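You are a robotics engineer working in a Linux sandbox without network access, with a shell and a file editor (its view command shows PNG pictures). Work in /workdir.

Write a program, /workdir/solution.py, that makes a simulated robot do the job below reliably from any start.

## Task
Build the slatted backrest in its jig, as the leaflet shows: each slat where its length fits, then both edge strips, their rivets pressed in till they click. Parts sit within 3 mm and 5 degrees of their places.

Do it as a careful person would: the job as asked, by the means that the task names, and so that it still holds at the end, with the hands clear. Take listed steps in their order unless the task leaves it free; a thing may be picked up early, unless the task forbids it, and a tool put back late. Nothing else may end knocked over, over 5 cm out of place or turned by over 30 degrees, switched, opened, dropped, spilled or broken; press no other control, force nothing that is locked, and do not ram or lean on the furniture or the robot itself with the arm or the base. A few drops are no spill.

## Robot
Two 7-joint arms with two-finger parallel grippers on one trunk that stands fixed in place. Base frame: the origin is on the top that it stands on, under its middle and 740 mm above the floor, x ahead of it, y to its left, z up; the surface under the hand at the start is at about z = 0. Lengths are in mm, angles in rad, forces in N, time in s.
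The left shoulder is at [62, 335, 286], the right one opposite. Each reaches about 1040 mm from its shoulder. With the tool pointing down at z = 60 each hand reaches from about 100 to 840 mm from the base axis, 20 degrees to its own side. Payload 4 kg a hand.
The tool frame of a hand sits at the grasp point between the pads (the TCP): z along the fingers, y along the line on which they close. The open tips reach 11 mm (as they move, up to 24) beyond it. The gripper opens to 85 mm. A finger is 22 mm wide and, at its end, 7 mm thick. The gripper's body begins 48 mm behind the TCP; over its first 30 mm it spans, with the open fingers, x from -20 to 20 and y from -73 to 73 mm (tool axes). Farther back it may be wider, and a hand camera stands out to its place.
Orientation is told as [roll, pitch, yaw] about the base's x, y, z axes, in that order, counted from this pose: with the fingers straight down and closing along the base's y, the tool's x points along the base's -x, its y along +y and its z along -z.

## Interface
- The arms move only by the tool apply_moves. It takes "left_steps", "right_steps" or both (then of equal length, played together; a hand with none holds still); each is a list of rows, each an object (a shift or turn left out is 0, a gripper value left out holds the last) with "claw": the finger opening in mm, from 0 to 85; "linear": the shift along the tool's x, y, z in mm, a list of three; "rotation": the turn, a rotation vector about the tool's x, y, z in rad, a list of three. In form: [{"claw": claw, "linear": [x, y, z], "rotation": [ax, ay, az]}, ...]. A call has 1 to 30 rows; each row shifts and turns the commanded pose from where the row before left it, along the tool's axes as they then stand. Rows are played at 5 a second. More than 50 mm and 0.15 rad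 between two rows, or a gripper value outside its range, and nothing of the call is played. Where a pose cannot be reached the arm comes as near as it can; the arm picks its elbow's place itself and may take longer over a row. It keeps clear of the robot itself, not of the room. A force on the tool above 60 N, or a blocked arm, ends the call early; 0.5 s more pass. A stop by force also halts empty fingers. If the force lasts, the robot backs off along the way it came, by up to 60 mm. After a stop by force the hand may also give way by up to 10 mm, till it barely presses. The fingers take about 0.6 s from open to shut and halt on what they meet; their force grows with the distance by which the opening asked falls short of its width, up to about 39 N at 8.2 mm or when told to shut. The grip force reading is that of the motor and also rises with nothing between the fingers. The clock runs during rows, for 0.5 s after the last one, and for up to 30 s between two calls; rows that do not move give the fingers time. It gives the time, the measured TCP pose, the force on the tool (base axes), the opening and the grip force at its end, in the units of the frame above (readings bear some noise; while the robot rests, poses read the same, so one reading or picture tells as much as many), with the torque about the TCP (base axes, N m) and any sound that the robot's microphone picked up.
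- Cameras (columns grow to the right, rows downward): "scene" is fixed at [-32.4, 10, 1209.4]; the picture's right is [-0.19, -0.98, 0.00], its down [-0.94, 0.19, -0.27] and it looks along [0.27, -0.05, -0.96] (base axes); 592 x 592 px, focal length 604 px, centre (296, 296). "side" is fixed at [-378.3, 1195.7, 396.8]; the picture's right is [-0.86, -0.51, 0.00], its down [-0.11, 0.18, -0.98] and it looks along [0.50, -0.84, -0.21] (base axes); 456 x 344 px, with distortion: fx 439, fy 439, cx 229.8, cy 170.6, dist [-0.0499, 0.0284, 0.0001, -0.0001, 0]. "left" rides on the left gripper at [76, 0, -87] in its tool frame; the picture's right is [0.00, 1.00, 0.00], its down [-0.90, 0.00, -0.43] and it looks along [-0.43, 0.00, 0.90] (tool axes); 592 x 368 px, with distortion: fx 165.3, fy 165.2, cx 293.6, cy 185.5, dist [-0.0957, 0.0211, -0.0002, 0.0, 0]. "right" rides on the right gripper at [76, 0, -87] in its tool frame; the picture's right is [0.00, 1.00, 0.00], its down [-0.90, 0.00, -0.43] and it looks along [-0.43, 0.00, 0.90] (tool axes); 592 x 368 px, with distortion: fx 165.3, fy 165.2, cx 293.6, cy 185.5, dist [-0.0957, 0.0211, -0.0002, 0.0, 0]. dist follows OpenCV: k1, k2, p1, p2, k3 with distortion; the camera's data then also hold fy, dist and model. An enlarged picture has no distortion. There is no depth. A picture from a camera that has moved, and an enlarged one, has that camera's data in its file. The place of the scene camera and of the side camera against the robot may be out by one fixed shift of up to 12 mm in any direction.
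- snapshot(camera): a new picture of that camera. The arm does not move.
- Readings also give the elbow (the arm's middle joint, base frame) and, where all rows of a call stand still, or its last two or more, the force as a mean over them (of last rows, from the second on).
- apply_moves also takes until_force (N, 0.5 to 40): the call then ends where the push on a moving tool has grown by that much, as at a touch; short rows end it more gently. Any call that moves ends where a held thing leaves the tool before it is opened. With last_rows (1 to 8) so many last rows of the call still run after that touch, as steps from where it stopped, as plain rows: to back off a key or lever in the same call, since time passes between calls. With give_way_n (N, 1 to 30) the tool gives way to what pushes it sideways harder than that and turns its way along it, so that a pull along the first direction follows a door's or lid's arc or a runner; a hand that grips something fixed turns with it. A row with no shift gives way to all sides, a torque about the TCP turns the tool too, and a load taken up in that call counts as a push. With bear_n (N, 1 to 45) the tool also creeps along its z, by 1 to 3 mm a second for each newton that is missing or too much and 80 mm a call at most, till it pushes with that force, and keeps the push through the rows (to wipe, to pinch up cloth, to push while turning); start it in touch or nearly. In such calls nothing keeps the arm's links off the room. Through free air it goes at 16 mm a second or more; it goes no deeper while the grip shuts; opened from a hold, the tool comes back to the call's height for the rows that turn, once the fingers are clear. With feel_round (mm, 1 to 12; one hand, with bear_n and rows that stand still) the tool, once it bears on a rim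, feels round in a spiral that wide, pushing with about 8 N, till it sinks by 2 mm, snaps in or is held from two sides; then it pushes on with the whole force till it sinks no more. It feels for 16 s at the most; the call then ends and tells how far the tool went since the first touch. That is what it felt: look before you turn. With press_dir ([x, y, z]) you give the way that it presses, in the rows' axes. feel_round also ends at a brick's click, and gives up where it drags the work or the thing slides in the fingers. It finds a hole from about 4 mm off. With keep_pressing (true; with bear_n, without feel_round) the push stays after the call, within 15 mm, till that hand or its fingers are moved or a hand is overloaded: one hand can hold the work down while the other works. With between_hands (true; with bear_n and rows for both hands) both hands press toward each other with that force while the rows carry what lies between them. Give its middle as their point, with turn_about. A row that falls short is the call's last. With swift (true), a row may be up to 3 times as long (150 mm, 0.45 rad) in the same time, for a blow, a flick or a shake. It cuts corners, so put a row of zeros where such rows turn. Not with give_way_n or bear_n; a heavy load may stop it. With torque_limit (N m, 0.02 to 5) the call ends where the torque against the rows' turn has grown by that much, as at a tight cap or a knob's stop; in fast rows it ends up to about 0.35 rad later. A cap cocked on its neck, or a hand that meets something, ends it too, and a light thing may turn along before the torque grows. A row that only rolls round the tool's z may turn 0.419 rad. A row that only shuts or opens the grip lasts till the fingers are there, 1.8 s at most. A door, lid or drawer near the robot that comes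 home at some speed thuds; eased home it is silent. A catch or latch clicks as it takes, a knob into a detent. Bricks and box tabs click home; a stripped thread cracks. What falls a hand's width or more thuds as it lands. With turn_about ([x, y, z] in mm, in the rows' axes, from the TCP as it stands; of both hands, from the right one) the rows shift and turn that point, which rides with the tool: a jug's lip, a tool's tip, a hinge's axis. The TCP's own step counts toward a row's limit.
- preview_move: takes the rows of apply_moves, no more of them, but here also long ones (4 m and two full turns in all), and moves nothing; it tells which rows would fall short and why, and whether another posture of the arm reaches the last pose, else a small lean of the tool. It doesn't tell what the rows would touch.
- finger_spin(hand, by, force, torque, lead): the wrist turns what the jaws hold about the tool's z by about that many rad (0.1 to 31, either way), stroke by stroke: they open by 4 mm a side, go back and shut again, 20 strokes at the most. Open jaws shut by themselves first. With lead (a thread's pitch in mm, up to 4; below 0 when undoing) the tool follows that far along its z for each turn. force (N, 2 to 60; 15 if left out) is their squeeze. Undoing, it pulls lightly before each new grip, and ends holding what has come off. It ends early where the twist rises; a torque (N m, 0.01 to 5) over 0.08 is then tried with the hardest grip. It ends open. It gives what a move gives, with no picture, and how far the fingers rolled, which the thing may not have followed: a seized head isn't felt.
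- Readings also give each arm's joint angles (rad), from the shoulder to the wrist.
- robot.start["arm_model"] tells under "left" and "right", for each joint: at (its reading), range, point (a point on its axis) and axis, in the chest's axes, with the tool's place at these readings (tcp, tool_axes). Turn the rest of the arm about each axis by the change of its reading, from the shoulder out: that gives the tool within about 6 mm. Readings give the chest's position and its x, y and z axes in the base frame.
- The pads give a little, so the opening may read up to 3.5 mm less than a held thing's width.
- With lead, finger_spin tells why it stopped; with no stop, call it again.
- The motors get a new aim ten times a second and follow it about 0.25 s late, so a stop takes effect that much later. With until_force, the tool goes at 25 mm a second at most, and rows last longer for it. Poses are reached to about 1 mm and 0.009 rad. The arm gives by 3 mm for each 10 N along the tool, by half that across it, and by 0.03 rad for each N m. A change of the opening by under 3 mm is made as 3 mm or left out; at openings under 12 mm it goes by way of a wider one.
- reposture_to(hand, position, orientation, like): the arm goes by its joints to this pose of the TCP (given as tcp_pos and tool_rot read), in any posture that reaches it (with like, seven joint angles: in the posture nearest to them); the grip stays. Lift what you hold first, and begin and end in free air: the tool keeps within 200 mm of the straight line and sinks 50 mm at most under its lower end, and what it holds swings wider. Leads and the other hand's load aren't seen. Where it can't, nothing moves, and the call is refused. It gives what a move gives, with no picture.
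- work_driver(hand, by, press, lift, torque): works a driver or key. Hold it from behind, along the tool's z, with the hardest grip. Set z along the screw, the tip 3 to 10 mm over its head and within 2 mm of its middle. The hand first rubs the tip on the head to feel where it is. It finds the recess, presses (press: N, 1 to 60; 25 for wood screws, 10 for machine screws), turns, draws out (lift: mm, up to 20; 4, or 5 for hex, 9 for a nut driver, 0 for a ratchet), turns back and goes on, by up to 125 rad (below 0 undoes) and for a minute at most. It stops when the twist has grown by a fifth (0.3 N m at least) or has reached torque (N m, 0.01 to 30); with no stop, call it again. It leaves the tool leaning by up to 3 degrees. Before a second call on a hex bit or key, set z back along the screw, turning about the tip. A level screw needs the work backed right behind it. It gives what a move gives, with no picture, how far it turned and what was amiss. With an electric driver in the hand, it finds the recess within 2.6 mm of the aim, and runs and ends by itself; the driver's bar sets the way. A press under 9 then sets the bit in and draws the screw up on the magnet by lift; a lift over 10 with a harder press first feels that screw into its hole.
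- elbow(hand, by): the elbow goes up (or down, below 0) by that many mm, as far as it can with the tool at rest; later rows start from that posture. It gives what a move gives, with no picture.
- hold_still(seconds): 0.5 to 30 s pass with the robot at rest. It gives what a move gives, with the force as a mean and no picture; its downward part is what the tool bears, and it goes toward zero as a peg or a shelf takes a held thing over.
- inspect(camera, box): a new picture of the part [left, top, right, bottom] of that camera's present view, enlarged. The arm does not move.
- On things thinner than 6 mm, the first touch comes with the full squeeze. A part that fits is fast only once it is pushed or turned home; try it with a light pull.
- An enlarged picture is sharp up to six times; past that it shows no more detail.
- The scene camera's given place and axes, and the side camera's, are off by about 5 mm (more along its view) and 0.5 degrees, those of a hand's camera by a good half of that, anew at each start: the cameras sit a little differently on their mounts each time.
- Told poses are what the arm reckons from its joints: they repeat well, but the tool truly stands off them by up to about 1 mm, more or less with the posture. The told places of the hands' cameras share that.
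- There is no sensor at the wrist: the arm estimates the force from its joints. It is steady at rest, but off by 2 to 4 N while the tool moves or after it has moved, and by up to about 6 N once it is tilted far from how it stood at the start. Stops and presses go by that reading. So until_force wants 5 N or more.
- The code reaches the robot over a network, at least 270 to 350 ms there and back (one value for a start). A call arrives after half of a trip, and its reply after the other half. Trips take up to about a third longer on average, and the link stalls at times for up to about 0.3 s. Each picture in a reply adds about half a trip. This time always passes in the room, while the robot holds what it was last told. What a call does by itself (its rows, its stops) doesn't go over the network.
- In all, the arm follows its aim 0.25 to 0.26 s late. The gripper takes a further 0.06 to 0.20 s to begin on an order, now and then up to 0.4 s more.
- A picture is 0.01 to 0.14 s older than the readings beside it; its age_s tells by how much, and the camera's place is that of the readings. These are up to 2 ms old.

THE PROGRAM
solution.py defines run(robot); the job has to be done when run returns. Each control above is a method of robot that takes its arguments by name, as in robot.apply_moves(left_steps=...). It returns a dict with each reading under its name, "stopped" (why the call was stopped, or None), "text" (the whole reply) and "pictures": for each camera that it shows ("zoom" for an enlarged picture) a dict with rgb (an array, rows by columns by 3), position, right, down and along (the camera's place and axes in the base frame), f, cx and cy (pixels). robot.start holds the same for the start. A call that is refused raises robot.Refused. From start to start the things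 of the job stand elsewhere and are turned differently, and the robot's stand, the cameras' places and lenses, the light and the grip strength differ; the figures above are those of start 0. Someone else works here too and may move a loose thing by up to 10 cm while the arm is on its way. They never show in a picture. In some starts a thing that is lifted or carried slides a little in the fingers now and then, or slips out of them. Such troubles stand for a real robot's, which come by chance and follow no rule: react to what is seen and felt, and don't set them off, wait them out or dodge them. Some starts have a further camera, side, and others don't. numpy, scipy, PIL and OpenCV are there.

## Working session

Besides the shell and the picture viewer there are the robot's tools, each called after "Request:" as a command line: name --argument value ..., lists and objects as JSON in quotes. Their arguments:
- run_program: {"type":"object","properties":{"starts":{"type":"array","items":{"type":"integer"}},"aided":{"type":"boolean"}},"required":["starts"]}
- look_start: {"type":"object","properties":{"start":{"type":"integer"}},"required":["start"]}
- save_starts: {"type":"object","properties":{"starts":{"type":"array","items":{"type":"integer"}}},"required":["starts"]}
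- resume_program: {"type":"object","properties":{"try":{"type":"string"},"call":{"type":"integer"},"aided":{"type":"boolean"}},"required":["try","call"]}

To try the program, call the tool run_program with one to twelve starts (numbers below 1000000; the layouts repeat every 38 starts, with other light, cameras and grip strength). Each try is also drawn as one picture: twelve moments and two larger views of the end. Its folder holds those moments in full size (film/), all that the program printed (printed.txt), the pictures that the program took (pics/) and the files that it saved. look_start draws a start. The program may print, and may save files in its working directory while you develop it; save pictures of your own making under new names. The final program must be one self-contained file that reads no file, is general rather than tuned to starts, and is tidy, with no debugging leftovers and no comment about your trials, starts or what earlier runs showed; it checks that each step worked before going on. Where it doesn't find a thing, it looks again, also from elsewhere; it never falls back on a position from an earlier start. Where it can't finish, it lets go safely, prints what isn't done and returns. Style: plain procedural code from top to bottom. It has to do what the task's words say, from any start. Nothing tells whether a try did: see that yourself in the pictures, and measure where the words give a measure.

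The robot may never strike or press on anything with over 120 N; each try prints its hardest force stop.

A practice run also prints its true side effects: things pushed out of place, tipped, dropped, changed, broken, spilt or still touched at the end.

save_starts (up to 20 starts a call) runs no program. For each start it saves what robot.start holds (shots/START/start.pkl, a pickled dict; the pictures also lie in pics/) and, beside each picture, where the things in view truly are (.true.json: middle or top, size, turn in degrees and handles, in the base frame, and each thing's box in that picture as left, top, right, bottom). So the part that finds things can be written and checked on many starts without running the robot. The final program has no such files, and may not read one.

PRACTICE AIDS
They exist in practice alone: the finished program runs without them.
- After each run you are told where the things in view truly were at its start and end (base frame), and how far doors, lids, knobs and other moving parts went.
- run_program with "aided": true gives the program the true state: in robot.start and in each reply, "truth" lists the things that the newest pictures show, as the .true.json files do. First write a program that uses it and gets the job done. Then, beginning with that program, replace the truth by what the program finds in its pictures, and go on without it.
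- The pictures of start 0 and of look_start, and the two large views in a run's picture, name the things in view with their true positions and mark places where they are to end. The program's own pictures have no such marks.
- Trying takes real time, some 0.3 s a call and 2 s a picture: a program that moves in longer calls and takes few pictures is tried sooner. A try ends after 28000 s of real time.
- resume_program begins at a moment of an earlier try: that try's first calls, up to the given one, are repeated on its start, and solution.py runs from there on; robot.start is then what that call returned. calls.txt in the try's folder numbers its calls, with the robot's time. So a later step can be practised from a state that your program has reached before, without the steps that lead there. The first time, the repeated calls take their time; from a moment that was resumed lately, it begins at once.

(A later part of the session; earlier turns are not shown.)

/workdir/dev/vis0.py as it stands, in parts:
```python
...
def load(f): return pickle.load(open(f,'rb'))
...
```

View /workdir/view/a.png

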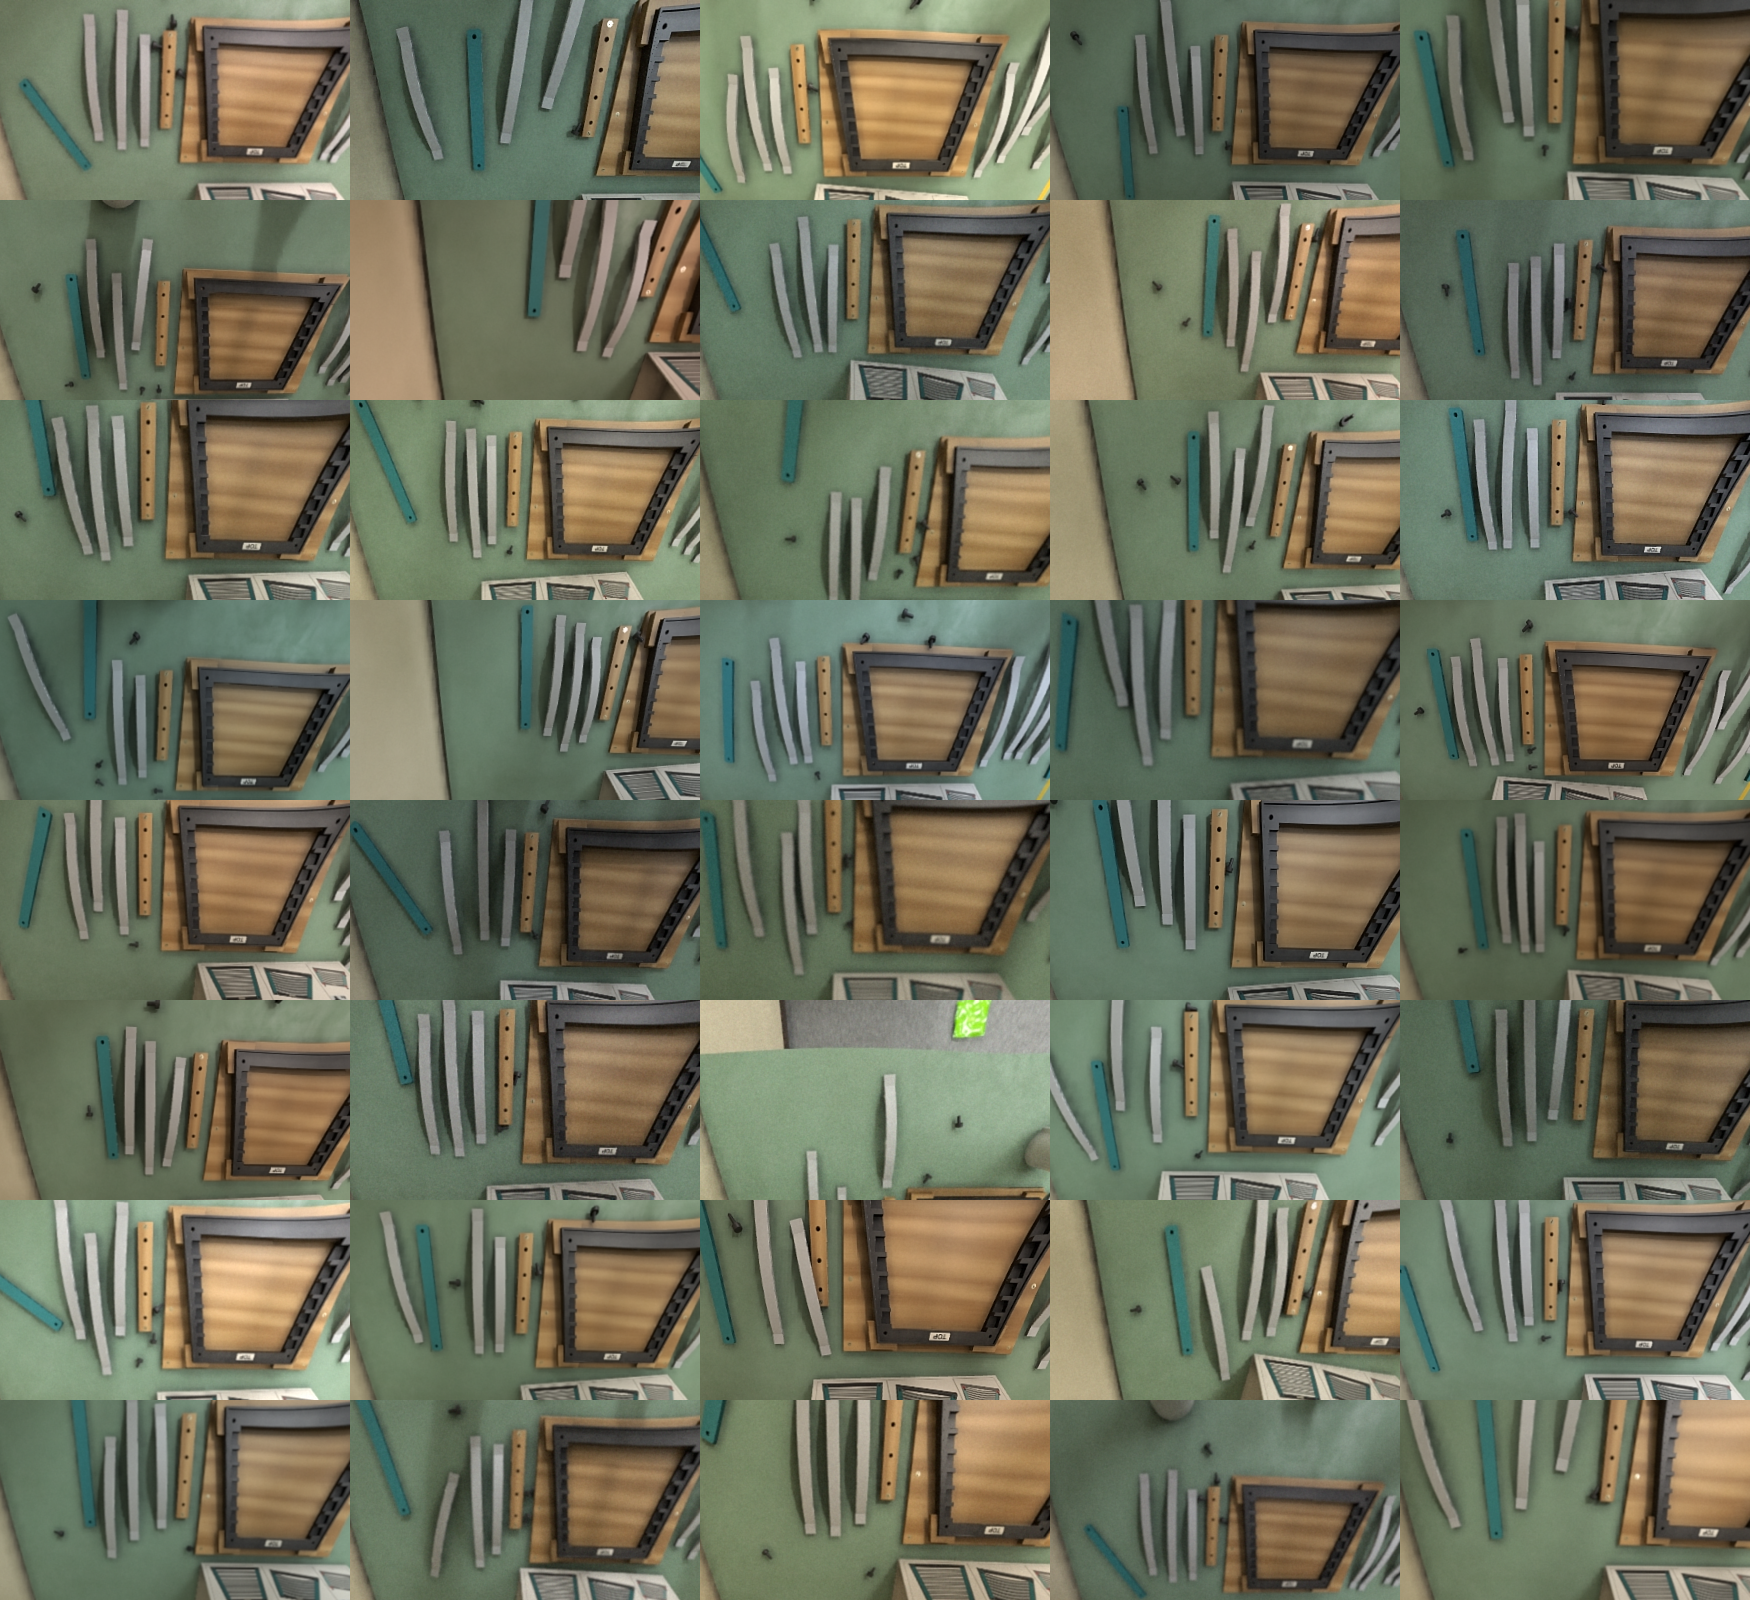

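```bash
cd /workdir; ls -la . dev runs; cat dev/core0.py; cat dev/vis0.py
```

```text
.:
total 40
drwxr-xr-x  8 agent agent 4096 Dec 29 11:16 .
drwxr-xr-x 22 root  root  4096 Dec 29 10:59 ..
drwxr-xr-x  2 agent agent 4096 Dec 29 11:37 dev
drwxr-xr-x  2 agent agent 4096 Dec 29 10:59 pics
drwxr-xr-x  8 agent agent 4096 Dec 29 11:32 runs
drwxr-xr-x 42 agent agent 4096 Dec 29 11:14 shots
-rw-r--r--  1 agent agent 6128 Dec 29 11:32 solution.py
drwxr-xr-x  3 agent agent 4096 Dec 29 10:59 start0
drwxr-xr-x  2 agent agent 4096 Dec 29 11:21 view

dev:
total 60
drwxr-xr-x 2 agent agent 4096 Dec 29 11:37 .
drwxr-xr-x 8 agent agent 4096 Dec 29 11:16 ..
-rw-r--r-- 1 agent agent 1670 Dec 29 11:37 col.py
-rw-r--r-- 1 agent agent 4087 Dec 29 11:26 core0.py
-rw-r--r-- 1 agent agent 1391 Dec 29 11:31 geo1.pkl
-rw-r--r-- 1 agent agent 4552 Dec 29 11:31 geo1.py
-rw-r--r-- 1 agent agent 2994 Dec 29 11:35 geo2.py
-rw-r--r-- 1 agent agent 1131 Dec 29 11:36 geo3.py
-rw-r--r-- 1 agent agent 2317 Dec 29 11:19 kin0.py
-rw-r--r-- 1 agent agent 1331 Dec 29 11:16 lib0.py
-rw-r--r-- 1 agent agent 1202 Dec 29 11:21 lib1.py
-rw-r--r-- 1 agent agent  459 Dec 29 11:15 mont.py
-rw-r--r-- 1 agent agent 4271 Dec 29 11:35 vis0.py

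runs:
total 32
drwxr-xr-x 8 agent agent 4096 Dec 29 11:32 .
drwxr-xr-x 8 agent agent 4096 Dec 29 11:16 ..
drwxr-xr-x 3 agent agent 4096 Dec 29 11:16 003_start27
drwxr-xr-x 4 agent agent 4096 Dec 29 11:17 004_start0
drwxr-xr-x 4 agent agent 4096 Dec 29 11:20 005_start0
drwxr-xr-x 4 agent agent 4096 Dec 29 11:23 006_start14
drwxr-xr-x 4 agent agent 4096 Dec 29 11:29 007_start14
drwxr-xr-x 4 agent agent 4096 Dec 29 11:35 008_start14
import time, pickle
import cv2
import numpy as np
from scipy.spatial.transform import Rotation as Rot
HANDS=('left','right')
SIDE={'left':1,'right':-1}
UPPER,FORE,WRIST=420.8,314.4,309.4
ARM={h:{} for h in HANDS}
G={}
def wrap(a): return (a+np.pi)%(2*np.pi)-np.pi
def tool_axes(heading,lean=0.0): return Rot.from_euler('ZXY',[heading,np.pi,lean]).as_matrix()
def heading_lean(R):
    h=np.arctan2(R[0,1],-R[1,1]); return h,np.arctan2(-(-R[2,0]),-R[2,2])
def shoulder(h): return np.array([60,330*SIDE[h],285.7])
def posture(h,p,R):
    w=p-WRIST*R[:,2]-shoulder(h); d=np.linalg.norm(w)
    c=(d*d-UPPER**2-FORE**2)/(2*UPPER*FORE)
    if abs(c)>1: return None
    q4=np.arccos(c); az=np.arctan2(w[1],w[0])
    q2=np.arctan2(np.hypot(w[0],w[1]),w[2])-np.arctan2(FORE*np.sin(q4),UPPER+FORE*c)
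    M=Rot.from_euler('ZY',[az,q2+q4]).as_matrix().T@R@np.diag([-1,-1,1.])
    q5,q6,q7=np.arctan2(M[1,2],M[0,2]),np.arccos(np.clip(M[2,2],-1,1)),np.arctan2(M[2,1],-M[2,0])
    s=SIDE[h]
    return np.array([-s*az,q2,0,q4,s*q5,q6,s*q7])
def note(r):
    G['last']=r
    for h in HANDS:
        if h+'_tcp_pos' in r:
            ARM[h].update(p=np.array(r[h+'_tcp_pos'],float),R=Rot.from_euler('xyz',r[h+'_tool_rot']).as_matrix()@np.diag([-1.,1,-1]),q=np.array(r[h+'_joint angles']),w=r[h+'_gripper_width'],F=np.array(r[h+'_contact_force']))
    return r
def rows_along(start,poses,step=45,turn=0.14):
    rows=[]; p0,R0=start
    for p1,R1 in poses:
        rv=Rot.from_matrix(R0.T@R1).as_rotvec()
        n=int(max(1,np.ceil(np.linalg.norm(p1-p0)/step),np.ceil(np.linalg.norm(rv)/turn)))
        for i in range(n):
            R=R0@Rot.from_rotvec(rv*i/n).as_matrix()
            rows.append({'linear':(R.T@(p1-p0)/n).tolist(),'rotation':(rv/n).tolist()})
        p0,R0=p1,R1
    return rows
def play(robot,h,poses,claw=None,step=45,still=0,quiet=False,**kw):
    a=ARM[h]; poses=[(np.array(p,float),R) for p,R in poses]
    rows=rows_along(a['aim'],poses,step)+[{} for _ in range(still)]
    if claw is not None: rows[0]['claw']=claw
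    while rows:
        r=note(robot.apply_moves(**{h+'_steps':rows[:30]},**kw)); rows=rows[30:]
        if r['stopped']: break
    p,R=poses[-1]; a['aim']=(p,R)
    e=a['p']-p; er=1000*Rot.from_matrix(a['R']@R.T).as_rotvec()
    if not quiet: print(h,'go',p.round(1),'err',e.round(1),er.round(0),'F',a['F'],'w',a['w'],'q',a['q'].round(2),r['stopped'],'t',r['time_s'])
    if r['stopped'] or np.linalg.norm(e)>6:
        a['aim']=(a['p'],a['R']); print([l for l in r['text'].split('\n') if not l.startswith(('left_','right_','chest'))])
    return r
def jump(robot,h,p,R):
    p=np.array(p,float); q=posture(h,p,R)
    r=note(robot.reposture_to(hand=h,position=p.tolist(),orientation=Rot.from_matrix(R@np.diag([-1.,1,-1])).as_euler('xyz').tolist(),like=q.tolist()))
    a=ARM[h]; a['aim']=(p,R)
    print(h,'jump',p,q.round(2),'->',a['p'],a['q'].round(2),r['stopped'],r['time_s'])
def arc(h,start,p1,R1):
    p0,R0=start; s=shoulder(h); out=[]
    def par(p,R):
        hd,ln=heading_lean(R); w=p-WRIST*R[:,2]-s; az=np.arctan2(w[1],w[0])
        return np.array([np.hypot(w[0],w[1]),az,p[2],wrap(hd-az),ln])
    A,B=par(p0,R0),par(np.array(p1,float),R1)
    n=int(max(1,np.linalg.norm(p1-p0)/45+1,abs(B[3]+B[1]-A[3]-A[1])/0.13+1,abs(B[4]-A[4])/0.13+1))
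    for i in range(1,n+1):
        r,az,z,hd,ln=A+(B-A)*i/n; R=tool_axes(hd+az,ln)
        p=s+np.array([r*np.cos(az),r*np.sin(az),0])+WRIST*R[:,2]; p[2]=z; out.append((p,R))
    return out
def travel(robot,h,p,R,**kw):
    return play(robot,h,arc(h,ARM[h]['aim'],np.array(p,float),R),**kw)
def view_pose(P,dist,heading,lean):
    R=tool_axes(heading,lean)
    return np.array(P)-dist*(R@np.array([-0.431,0,0.902]))-R@np.array([76,0,-87]),R
def shot(robot,h,name,c=(294,185),half=50,cam=None):
    z=robot.inspect(camera=cam or h,box=[c[0]-half,c[1]-half*0.62,c[0]+half,c[1]+half*0.62]); p=z['pictures']['zoom']
    p['tcp']=ARM[h]['p']; p['R']=ARM[h]['R']; p['w']=ARM[h]['w']; p['q']=ARM[h]['q']; p['hand']=h
    cv2.imwrite(name+'.png',p['rgb'][...,::-1]); pickle.dump(p,open(name+'.pkl','wb'))
    return p
import cv2, numpy as np, pickle
from scipy.spatial.transform import Rotation as Rot
from scipy import ndimage as ndi
def load(f): return pickle.load(open(f,'rb'))
def cam(pic,m=np.zeros(6)):
    A=np.array([pic['right'],pic['down'],pic['along']]); u,_,v=np.linalg.svd(A); A=u@v
    return pic['position']+A.T@m[:3], Rot.from_rotvec(m[3:]).as_matrix()@A
def project(pic,P,m=np.zeros(6)):
    C,A=cam(pic,m); Q=(np.asarray(P)-C)@A.T
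    x,y=Q[...,0]/Q[...,2],Q[...,1]/Q[...,2]
    if 'dist' in pic:
        k1,k2,p1,p2,k3=pic['dist']; r2=x*x+y*y; g=1+k1*r2+k2*r2**2+k3*r2**3
        x,y=x*g+2*p1*x*y+p2*(r2+2*x*x),y*g+p1*(r2+2*y*y)+2*p2*x*y
    return np.stack([pic['cx']-0.5+pic['f']*x,pic['cy']-0.5+pic.get('fy',pic['f'])*y],-1)
def ortho(pic,x0,x1,y0,y1,z,res,m=np.zeros(6)):
    X,Y=np.meshgrid(np.arange(x1,x0,-res),np.arange(y1,y0,-res),indexing='ij')
    uv=project(pic,np.stack([X,Y,np.full_like(X,z)],-1),m).astype(np.float32)
    return cv2.remap(pic['rgb'],uv[...,0],uv[...,1],cv2.INTER_CUBIC)
def segs(S,step=2.0,trim=1.0):
    P=[];T=[]
    for a,b in S:
        a,b=np.array(a,float),np.array(b,float); L=np.linalg.norm(b-a); t=(b-a)/L
        n=max(2,int(L/step)); s=np.linspace(trim,L-trim,n); P.append(a+s[:,None]*t); T.append(np.tile(t,(n,1)))
    return np.vstack(P),np.vstack(T)
def find_edges(img,uv,n,reach,pol):
    s=np.arange(-reach-2,reach+2.01,0.5); t=np.stack([-n[:,1],n[:,0]],-1); prof=0
    for k in (-2,-1,0,1,2):
        g=(uv[:,None]+s[None,:,None]*n[:,None]+k*t[:,None]).astype(np.float32)
        prof=prof+cv2.remap(img,g[...,0],g[...,1],cv2.INTER_LINEAR,borderMode=cv2.BORDER_REPLICATE)/5
    d=ndi.gaussian_filter1d(prof,1.5,axis=1,order=1)*2
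    d=np.where(pol[:,None]==0,np.abs(d),d*pol[:,None])
    sc=(d*np.exp(-0.5*(s/reach)**2))[:,4:-4]; i=sc.argmax(1)+4; r=np.arange(len(i))
    for _ in range(2): i=np.clip(i+(d[r,i+1]>d[r,i])*1-(d[r,i-1]>d[r,i])*1,1,len(s)-2)
    a,b,c=d[r,i-1],d[r,i],d[r,i+1]
    return s[i]+0.25*np.clip((a-c)/np.minimum(a-2*b+c,-1e-9),-2,2),b
def gfit(model,z,sig,pics,reaches,mounts,chan=None,show=None,ymax=None):
    z=np.array(z,float); z0=z.copy(); sig=np.array(sig,float)
    gray=[(cv2.cvtColor(p['rgb'],cv2.COLOR_RGB2GRAY).astype(np.float32) if chan is None else (p['rgb'].astype(np.float32)@np.float32(chan))) for p in pics]
    for reach in reaches:
        Hs=np.diag(1/sig**2); b=(z0-z)/sig**2; allr=[]; ims=[]
        for i,p in enumerate(pics):
            m=mounts
            def pr(zz):
                P,T,PO,OK=model(zz,cam(p,m)[0],p); return project(p,P,m),project(p,P+0.1*T,m),PO,OK
            uv,uv2,PO,OK=pr(z); t=uv2-uv; t/=np.linalg.norm(t,axis=1)[:,None]; n=np.c_[-t[:,1],t[:,0]]
            OK=OK&(uv[:,0]>5)&(uv[:,0]<586)&(uv[:,1]>5)&(uv[:,1]<(ymax[i] if ymax else 368))
            if not OK.any(): continue
            d,st=find_edges(gray[i],uv[OK],n[OK],reach,PO[OK])
            J=np.array([((pr(z+np.eye(len(z))[k]*sig[k]*0.01)[0]-uv)[OK]*n[OK]).sum(1)/(sig[k]*0.01) for k in range(len(z))]).T
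            w=(st>2)/(1+(d/(reach/3))**2)/0.8**2; allr.append(d[st>2])
            Hs+=J.T@(J*w[:,None]); b+=J.T@(w*d)
            im=(255*(p['rgb']/255.)**0.7).astype(np.uint8)
            for u,v in uv[OK]: cv2.circle(im,(int(u*16),int(v*16)),8,(255,0,0),-1,cv2.LINE_AA,4)
            ims.append(im)
        z+=np.linalg.solve(Hs,b)
    print('res',np.median(np.abs(np.concatenate(allr))).round(2),z.round(2),'+-',np.sqrt(np.diag(np.linalg.inv(Hs))).round(2))
    return z,ims
def poly(P,pol,ok=True):
    P=np.asarray(P,float); T=np.gradient(P,axis=0); T/=np.linalg.norm(T,axis=1)[:,None]
    return P,T,np.full(len(P),pol),np.broadcast_to(ok,len(P))
def line(a,b,n,pol,ok=True): return poly(np.array(a)+np.linspace(0.1,0.9,n)[:,None]*(np.array(b,float)-a),pol,ok)
def join(L,R=np.eye(3),t=0):
    P,T,PO,OK=[np.concatenate(x) for x in zip(*L)]; return P@R.T+t,T@R.T,PO,OK
def backp(p,uv,z,m):
    C,A=cam(p,m); d=np.array([(uv[0]+0.5-p['cx'])/p['f'],(uv[1]+0.5-p['cy'])/p['f'],1])@A; return C+d*(z-C[2])/d[2]
def tri(obs,m):
    M=np.zeros((3,3)); b=np.zeros(3)
    for p,uv in obs:
        C,A=cam(p,m); d=np.array([(uv[0]+0.5-p['cx'])/p['f'],(uv[1]+0.5-p['cy'])/p['f'],1])@A; d/=np.linalg.norm(d); Q=np.eye(3)-np.outer(d,d); M+=Q; b+=Q@C
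    return np.linalg.solve(M,b)
```

```bash
cd /workdir; cat dev/geo1.py; cat dev/geo2.py; cat dev/geo3.py
```

```text
import sys; sys.path.insert(0,'/workdir/dev')
from vis0 import *
from scipy.optimize import least_squares
np.set_printoptions(precision=2,suppress=True,linewidth=170)
pics=[load(f'/workdir/runs/007_start14/k{i:02d}.pkl') for i in range(20)]
uv=np.array([(235,108),(685,121),(1144,156),(1541,175),(173,419),(648,384),(1094,461),(1512,419),(219,665),(699,710),(1069,690),(1584,693),(223,1017),(698,996),(1068,990),(1544,948)],float)
uv[:,0]%=444; uv[:,1]%=280; uv/=0.75
idx=[0]*6+[1]*4+[2]*3+[3]*3
def res(x):
    H=x[6:].reshape(4,3)
    return np.r_[np.concatenate([project(pics[i],H[idx[i]],x[:6])-uv[i] for i in range(16)]),x[:3]/3,x[3:6]/0.005]
x=least_squares(res,np.r_[np.zeros(6),[252,-156,24,470,-121,24,470,91,24,252,126,24]]).x
print(x[:3],x[3:6]*1000,x[6:].reshape(4,3),res(x).std())
names='cx cy yaw zr U V0 sl zt hu1 hv1 hu2 hv2 hr iu iv pw pv pitch pu0 zp rim'.split()
g0=np.array([361,-15,0,28,130,143,0.1615,25,109,141,109,106,3.7,102,115,11,130,30,0,18,3])
def model(g,C,which):
    cx,cy,yaw,zr,U,V0,sl,zt,hu1,hv1,hu2,hv2,hr,iu,iv,pw,pv,pitch,pu0,zp,rim=g
    Rz=Rot.from_euler('z',yaw).as_matrix(); c=Rz.T@(C-[cx,cy,0]); S=[]; pol=[]
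    def add(a,b,out,p,occl=True):
        a,b=np.array(a,float),np.array(b,float); t=b-a; n=np.array([t[1],-t[0],0]); 
        if n@np.array(out)<0: a,b=b,a; n=-n
        S.append((a,b)); pol.append((p,(not occl) or (n/np.linalg.norm(n))@(c-(a+b)/2)<-3))
    for s in (1,-1):
        add([-U,s*(V0+sl*U),zr],[U,s*(V0-sl*U),zr],[0,s,0],1)
        add([s*U,-(V0-s*sl*U),zr],[s*U,V0-s*sl*U,zr],[s,0,0],1)
        if which>0:
            add([s*iu,-(iv-s*sl*iu),zt],[s*iu,iv-s*sl*iu,zt],[-s,0,0],1)
            for k in range(-3,4):
                u=pu0+k*pitch; v=pv-sl*k*pitch
                add([u-pw,s*(iv-sl*(u-pw)),zp],[u+pw,s*(iv-sl*(u+pw)),zp],[0,-s,0],1)
                add([u+pw,s*(iv-sl*(u+pw)),zt],[u+pitch-pw,s*(iv-sl*(u+pitch-pw)),zt],[0,-s,0],1)
                add([u-pw,s*v,zt],[u+pw,s*v,zt],[0,-s,0],-1,False)
                for e in (1,-1): add([u+e*pw,s*v,zt],[u+e*pw,s*(v-12),zt],[-e,0,0],-1,False)
    P=[];T=[];PO=[];OK=[]
    for (a,b),(p,ok),n in zip(S,pol,NS if which else NS0):
        s=np.linspace(0.08,0.92,n)[:,None]; P.append(a+s*(b-a)); T.append(np.tile((b-a)/np.linalg.norm(b-a),(n,1))); PO+=[p]*n; OK+=[ok]*n
    a=np.linspace(0,2*np.pi,24,endpoint=False)
    for u,v in ((-hu1,hv1),(-hu1,-hv1),(hu2,hv2),(hu2,-hv2)):
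        P.append(np.c_[u+hr*np.cos(a),v+hr*np.sin(a),zt+0*a]); T.append(np.c_[-np.sin(a),np.cos(a),0*a]); PO+=[1]*24; OK+=[True]*24
    return np.vstack(P)@Rz.T+[cx,cy,0],np.vstack(T)@Rz.T,np.array(PO),np.array(OK)
NS0=[130,130]*2; NS=([130,130,100]+[8,3,8,5,5]*7)*2
z=np.r_[x[:6],g0,np.zeros(20*6)]
z[6+9]=(x[16]-x[7])/2; z[6+11]=(x[13]-x[10])/2
sig=np.r_[[3]*3,[0.005]*3,[5,5,0.02,3,3,3,.01,3,3,3,3,3,1,3,3,1,3,1,1,3,1],np.tile([0.15]*3+[0.0004]*3,20)]; z0=z.copy()
gray=[cv2.cvtColor(p['rgb'],cv2.COLOR_RGB2GRAY).astype(np.float32) for p in pics]
ng=len(g0)
for it,(reach,which) in enumerate([(8,0),(5,0),(3,0),(8,1),(6,1),(4,1),(3,1),(2,1),(2,1)]):
    Hs=np.diag(1/sig**2); b=(z0-z)/sig**2; allr=[]
    for i,p in enumerate(pics):
        ii=np.r_[np.arange(6+ng),6+ng+6*i+np.arange(6)]; zz=z[ii]
        def pr(zz):
            m=zz[:6]+zz[-6:]; P,T,PO,OK=model(zz[6:6+ng],cam(p,m)[0],which); return project(p,P,m),project(p,P+0.1*T,m),PO,OK
        uv,uv2,PO,OK=pr(zz); t=uv2-uv; t/=np.linalg.norm(t,axis=1)[:,None]; n=np.c_[-t[:,1],t[:,0]]
        OK=OK&(uv[:,0]>5)&(uv[:,0]<586)&(uv[:,1]>5)&(uv[:,1]<(290 if i<16 else 230))
        d,st=find_edges(gray[i],uv[OK],n[OK],reach,PO[OK])
        J=np.array([((pr(zz+np.eye(len(zz))[k]*sig[ii[k]]*0.01)[0]-uv)[OK]*n[OK]).sum(1)/(sig[ii[k]]*0.01) for k in range(len(zz))]).T
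        w=(st>2)/(1+(d/(reach/3))**2)/0.8**2; allr.append(d[st>2])
        Hs[np.ix_(ii,ii)]+=J.T@(J*w[:,None]); b[ii]+=J.T@(w*d)
    z+=np.linalg.solve(Hs,b)
    print(it,np.median(np.abs(np.concatenate(allr))).round(2),z[:3],z[3:6]*1000)
print({k:round(float(v),3) for k,v in zip(names,z[6:6+ng])})
print((z[6+ng:].reshape(-1,6)*[1,1,1,1e3,1e3,1e3]).std(0))
pickle.dump((z[:6],z[6:6+ng],z[6+ng:].reshape(-1,6)),open('/workdir/dev/geo1.pkl','wb'))
L=[]
for i in (0,3,5,8,10,13):
    p=pics[i]; m=z[:6]+z[6+ng+6*i:][:6]; P,T,PO,OK=model(z[6:6+ng],cam(p,m)[0],1); im=(255*(p['rgb']/255.)**0.6).astype(np.uint8)
    for u,v in project(p,P[OK],m): cv2.circle(im,(int(u*16),int(v*16)),8,(255,0,0),-1,cv2.LINE_AA,4)
    L.append(im)
cv2.imwrite('/workdir/view/a.png',np.vstack([np.hstack(L[:3]),np.hstack(L[3:])])[...,::-1])
import sys; sys.path.insert(0,'/workdir/dev')
from vis0 import *
np.set_printoptions(precision=2,suppress=True,linewidth=170)
m=pickle.load(open('/workdir/dev/geo1.pkl','rb'))[0]
K=[load(f'/workdir/runs/008_start14/k{i:02d}.pkl') for i in range(11)]
K7=[load(f'/workdir/runs/007_start14/k{i:02d}.pkl') for i in range(20)]
def slat(z,C,p):
    x,y,yaw,H,W,t,e,t2,h,c4=z; R=Rot.from_euler('z',yaw).as_matrix(); c=R.T@(C-[x,y,0]); L=[]
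    s=np.linspace(-0.97,0.97,60)
    for k in (1,-1):
        L.append(poly(np.c_[k*s*(H-e),k*W+0*s,t2+(h-t2)*(1-s*s)+c4*s*s*(1-s*s)],0,k*c[1]<W))
        L.append(line([k*H,-W,t],[k*H,W,t],10,0,k*c[0]<H))
        L.append(line([k*(H-e),-W,t],[k*(H-e),W,t],10,0))
        for j in (1,-1): L.append(line([j*H,k*W,t],[j*(H-e),k*W,t],8,0,k*c[1]<W))
    return join(L,R,np.array([x,y,0]))
z,a=gfit(slat,[356,-390,0,124.2,10,7,19,7,28,0],[2,2,.02,1,.5,1,2,1,2,3],K[3:9],[5,4,3,2,2,2],m,ymax=[370,370,370,260,260,240])
z,_=gfit(slat,[340,-341,-0.1,138.5,10,7,19,7,28,0],[2,2,.02,1,.5,1,2,1,2,3],K[3:9],[5,4,3,2,2,2],m,ymax=[370,370,370,260,260,240])
def strip(z,C,p):
    x,y,yaw,H,W,t,hu,hr=z; R=Rot.from_euler('z',yaw).as_matrix(); c=R.T@(C-[x,y,0]); L=[]; an=np.linspace(0,6.1,24)
    for k in (1,-1):
        L+=[line([-H-15,k*W,t],[H+15,k*W,t],80,0,k*c[1]<W),line([k*H,-W+3,t],[k*H,W-3,t],10,0,k*c[0]<H),poly(np.c_[k*hu+hr*np.cos(an),hr*np.sin(an),t+0*an],0)]
    return join(L,R,np.array([x,y,0]))
z,b=gfit(strip,[336,-434,-0.02,123,12,8,112.6,3.4],[2,2,.02,1,.5,1,1,.5],K[3:9],[5,4,3,2,2,2],m,chan=[-0.8,0.8,0.6])
def rivet(z,C,p):
    x,y,h,yaw,pit,rh,rs,s1,s2,s3,rt=z; R=Rot.from_euler('ZY',[yaw,pit]).as_matrix(); c=R.T@(C-[x,y,h]); L=[]
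    a0=np.arctan2(c[2],c[1]); d=np.hypot(c[1],c[2])
    for k in (1,-1):
        for r,a,b in ((rh,-s1+1,0),(rs,4,s2-1.5)):
            an=a0+k*np.arccos(r/d); L.append(line([a,r*np.cos(an),r*np.sin(an)],[b,r*np.cos(an),r*np.sin(an)],8,0))
    an=np.linspace(-1.2,1.2,16)
    L.append(poly(np.c_[0*an,rh*np.cos(a0+an),rh*np.sin(a0+an)],0,(np.abs(an)>0.5)&(c[0]<0)))
    aa=a0+an*0.7+(np.pi if c[0]>s2 else 0); L.append(poly(np.c_[s2+0*an,rt*np.cos(aa),rt*np.sin(aa)],0))
    return join(L,R,np.array([x,y,h]))
P0=tri([(K[0],(263,181)),(K[1],(297,168))],m); P1=tri([(K[0],(351,205)),(K[1],(277,259))],m); print(P0,P1,np.linalg.norm(P1-P0))
d=P1-P0
z,c=gfit(rivet,[*P0[:2],7.5,np.arctan2(d[1],d[0]),-0.05,7.5,3,6,16,0,1.8],[2,2,1,.1,.1,.5,.5,1,1,1,.3],K[:3],[8,6,4,3,2,2],m)
print('head top',backp(K[0],(217,172),7.3,m),backp(K[1],(303,124),7.1,m))
print('holder')
for a_,b_ in (((75,1304),(1110,1279)),((86,1348),(1101,1324)),((422,1293),(754,1257)),((416,1331),(756,1303)),((129,1330),(1056,1300)),((369,1316),(806,1284))):
    print(tri([(K[9],(a_[0],a_[1]-1119)),(K[10],(b_[0]-592,b_[1]-1119))],m))
cv2.imwrite('/workdir/view/a.png',np.vstack([np.hstack([a[0],a[3],b[1]]),np.hstack(c)])[...,::-1])
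O=[ortho(K7[i],190,520,-280,190,9.5,0.5,m) for i in (17,18)]
cv2.imwrite('/workdir/view/b.png',np.hstack(O)[...,::-1])
import sys; sys.path.insert(0,'/workdir/dev')
from vis0 import *
np.set_printoptions(precision=2,suppress=True,linewidth=170)
m=pickle.load(open('/workdir/dev/geo1.pkl','rb'))[0]
F=[load(f'/workdir/runs/007_start14/f{w:02d}.pkl') for w in (85,60,40,20,0)]
out=[]
for p in F:
    R=p['R']; q=dict(p); q['position']=R.T@(p['position']-p['tcp'])
    for k in ('right','down','along'): q[k]=R.T@p[k]
    print(p['w'],q['position'],q['right']*1000,q['along']*1000,cam(q,m)[0])
    w=p['w']/2; zt=np.interp(p['w'],[0,20,40,60,85],[24.5,24,22,18.5,11])
    def pad(z,C,pp):
        x,y0,w,th,zt,ln,xb=z; L=[]
        for s in (1,-1):
            L+=[line([x,y0+s*(w+th),zt-ln],[x,y0+s*(w+th),zt-(1 if p['w']>50 else 1)],20,0),line([x,y0+s*(w+1.2),zt],[x,y0+s*(w+th),zt],6,0),line([x,y0+s*(w+1.2),zt-ln],[x,y0+s*(w+th),zt-ln],6,0),
               line([xb,y0+s*w,zt-ln+10],[xb,y0+s*w,zt-3],20,0,p['w']>10)]
        return join(L)
    z,a=gfit(pad,[11,0,w,7.3,zt,37.5,-11],[0.01,1,1,1,2,1,.01],[q],[8,6,4,3,2,2],m); out+=a
out.append(out[0]*0)
cv2.imwrite('/workdir/view/a.png',np.vstack([np.hstack(out[:3]),np.hstack(out[3:])])[...,::-1])
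```

View /workdir/start0/pics/000_scene.png

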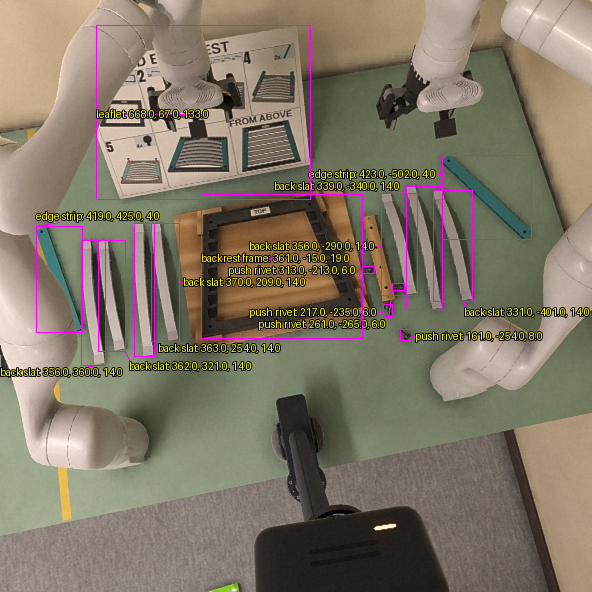

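```bash
cd /workdir; cat shots/14/pics/000_scene.true.json | head -c 5000; echo; ls runs/008_start14 runs/008_start14/pics | head -80; cat runs/008_start14/calls.txt | head -20; cat dev/col.py
```

```text
{"time_s": 0.0, "things": [{"name": "back slat", "centre": [246.0, 205.0, 14.0], "size": [258.0, 20.0, 28.0], "yaw": 12.0, "tilt": 0, "foot_top_z": [0.0, 28.0], "box": [191, 259, 219, 377]}, {"name": "back slat", "centre": [461.0, 271.0, 14.0], "size": [287.0, 20.0, 28.0], "yaw": 0.0, "tilt": 0, "foot_top_z": [0.0, 28.0], "box": [172, 195, 184, 284]}, {"name": "back slat", "centre": [356.0, 310.0, 14.0], "size": [239.0, 20.0, 28.0], "yaw": 0.0, "tilt": 0, "foot_top_z": [0.0, 28.0], "box": [151, 214, 168, 320]}, {"name": "back slat", "centre": [369.0, 353.0, 14.0], "size": [268.0, 20.0, 28.0], "yaw": 3.0, "tilt": 0, "foot_top_z": [0.0, 28.0], "box": [133, 203, 147, 321]}, {"name": "back slat", "centre": [362.0, -290.0, 14.0], "size": [229.0, 20.0, 28.0], "yaw": 0.0, "tilt": 0, "foot_top_z": [0.0, 28.0], "box": [427, 218, 441, 320]}, {"name": "back slat", "centre": [340.0, -341.0, 14.0], "size": [277.0, 20.0, 28.0], "yaw": -6.0, "tilt": 0, "foot_top_z": [0.0, 28.0], "box": [448, 218, 465, 342]}, {"name": "back slat", "centre": [356.0, -390.0, 14.0], "size": [248.0, 20.0, 28.0], "yaw": 0.0, "tilt": 0, "foot_top_z": [0.0, 28.0], "box": [471, 217, 488, 328]}, {"name": "edge strip", "centre": [244.0, 408.0, 4.0], "size": [24.0, 246.0, 8.0], "yaw": -94.0, "tilt": 0, "foot_top_z": [0.0, 8.0], "box": [96, 260, 126, 373]}, {"name": "edge strip", "centre": [336.0, -434.0, 4.0], "size": [24.0, 246.0, 8.0], "yaw": -91.0, "tilt": 0, "foot_top_z": [0.0, 8.0], "box": [491, 226, 508, 337]}, {"name": "push rivet", "centre": [401.0, -204.0, 10.0], "size": [15.0, 15.0, 24.0], "yaw": -126.0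, "tilt": 111, "foot_top_z": [-1.0, 22.0], "box": [390, 245, 399, 255]}, {"name": "push rivet", "centre": [203.0, -159.0, 10.0], "size": [15.0, 15.0, 24.0], "yaw": -165.0, "tilt": 107, "foot_top_z": [-2.0, 21.0], "box": [370, 333, 377, 345]}, {"name": "push rivet", "centre": [397.0, -489.0, 8.0], "size": [15.0, 15.0, 24.0], "yaw": 43.0, "tilt": 93, "foot_top_z": [-2.0, 17.0], "box": [517, 250, 529, 258]}, {"name": "push rivet", "centre": [128.0, -72.0, 8.0], "size": [15.0, 15.0, 24.0], "yaw": -142.0, "tilt": 93, "foot_top_z": [-2.0, 17.0], "box": [328, 369, 337, 380]}, {"name": "backrest frame", "centre": [361.0, -15.0, 19.0], "size": [328.0, 260.0, 19.0], "yaw": -90.0, "tilt": 0, "foot_top_z": [9.0, 28.0], "box": [229, 206, 385, 326]}, {"name": "leaflet", "centre": [642.0, -50.0, 133.0], "size": [420.0, 193.0, 265.0], "yaw": -85.0, "tilt": 0, "foot_top_z": [0.0, 265.0], "box": [215, 46, 443, 193]}, {"name": "arm pad", "centre": [326.0, 520.0, 14.0], "size": [56.0, 200.0, 28.0], "yaw": -90.0, "tilt": 0, "foot_top_z": [0.0, 28.0], "box": [43, 232, 81, 323]}]}
runs/008_start14:
calls.txt
film
film.png
k00.pkl
k00.png
k01.pkl
k01.png
k02.pkl
k02.png
k03.pkl
k03.png
k04.pkl
k04.png
k05.pkl
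k05.png
k06.pkl
k06.png
k07.pkl
k07.png
k08.pkl
k08.png
k09.pkl
k09.png
k10.pkl
k10.png
pics
printed.txt
solution.py

runs/008_start14/pics:
000_left.json
000_left.png
000_right.json
000_right.png
000_scene.json
000_scene.png
000_side.json
000_side.png
113_zoom.json
113_zoom.png
115_zoom.json
115_zoom.png
118_zoom.json
118_zoom.png
120_zoom.json
120_zoom.png
123_zoom.json
123_zoom.png
125_zoom.json
125_zoom.png
128_zoom.json
128_zoom.png
130_zoom.json
130_zoom.png
133_zoom.json
133_zoom.png
135_zoom.json
135_zoom.png
138_zoom.json
138_zoom.png
1 7.5 s reposture_to
2 15.4 s reposture_to
3 18.9 s apply_moves
4 20.3 s elbow
5 21.5 s elbow
6 22.7 s apply_moves
7 23.9 s apply_moves
8 25.1 s apply_moves
9 26.4 s apply_moves
10 27.6 s apply_moves
11 28.8 s apply_moves
12 30.0 s apply_moves
13 31.2 s apply_moves
14 32.5 s apply_moves
15 33.7 s apply_moves
16 34.9 s apply_moves
17 36.1 s apply_moves
18 37.3 s apply_moves
19 38.6 s apply_moves
20 39.8 s apply_moves
import sys,json; sys.path.insert(0,'/workdir/dev')
from vis0 import *
np.set_printoptions(precision=2,suppress=True,linewidth=170)
res={}; tabs=[]
for s in range(40):
    d=load(f'/workdir/shots/{s}/start.pkl')
    for c in ('left','right'):
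        p=d['pictures'][c]; th=json.load(open(f'/workdir/shots/{s}/pics/000_{c}.true.json'))['things']
        L=np.log(p['rgb'].astype(np.float32)+2); ch=np.dstack([L[...,0]-L[...,1],L[...,2]-L[...,1],L[...,1]])
        v=ch[:240].reshape(-1,3); g=v[:,0]+v[:,1]; ok=(g<np.percentile(g,30))&(v[:,2]>3.8)
        tab=np.median(v[ok],0); tabs.append(tab)
        def samp(n,P):
            uv=project(p,np.array(P,float)); u,w=np.round(uv).astype(int)
            if 120<u<470 and 5<w<190: res.setdefault(n,[]).append(np.median(ch[w-1:w+2,u-1:u+2].reshape(-1,3),0)-tab)
        for t in th:
            x,y,z=t['centre']
            if t['name']=='back slat': samp('slat',[x,y,27])
            if t['name']=='edge strip': samp('strip',[x,y,8])
            if 'frame' in t['name']:
                for dy in (-80,0,80): samp('wood',[x,y+dy,9]); samp('wood',[x+50,y+dy,9]); samp('frame',[x-116,y+dy,24]); samp('frame',[x+116,y+dy+40,24])
            if 'rivet' in t['name']: samp('rivet',[x,y,8])
tabs=np.array(tabs); print('table',np.percentile(tabs,[0,10,50,90,100],axis=0).T.tolist())
for n,v in res.items(): print(n,len(v),np.percentile(np.array(v),[0,10,50,90,100],axis=0).T.round(2).tolist())
ims=[]
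for s in range(0,40):
    d=load(f'/workdir/shots/{s}/start.pkl'); ims.append(d['pictures']['right']['rgb'][:200,150:500])
cv2.imwrite('/workdir/view/a.png',np.vstack([np.hstack(ims[i:i+5]) for i in range(0,40,5)])[...,::-1])
```

```bash
cd /workdir; python3 -c "
import pickle,json,glob,numpy as np
for s in range(38):
    T={}
    for f in sorted(glob.glob(f'shots/{s}/pics/*.true.json')):
        d=json.load(open(f))
        for t in (d if isinstance(d,list) else d.get('things',d)):
            k=t['name']; m=t.get('middle') or t.get('top')
            T[(k,tuple(np.round(m)))]=t
    print(s,[(k[0][-5:],int(k[1][0]),int(k[1][1])) for k in T if k[0] in('leaflet','backrest frame')],[(int(k[1][0]),int(k[1][1]),int(k[1][2])) for k in T if 'rivet' in k[0] and 'holder' not in k[0]])
"
```

```text
AttributeError: 'NoneType' object has no attribute 'rint'

The above exception was the direct cause of the following exception:

Traceback (most recent call last):
  File "<string>", line 9, in <module>
    T[(k,tuple(np.round(m)))]=t
               ~~~~~~~~^^^
TypeError: loop of ufunc does not support argument 0 of type NoneType which has no callable rint method
```

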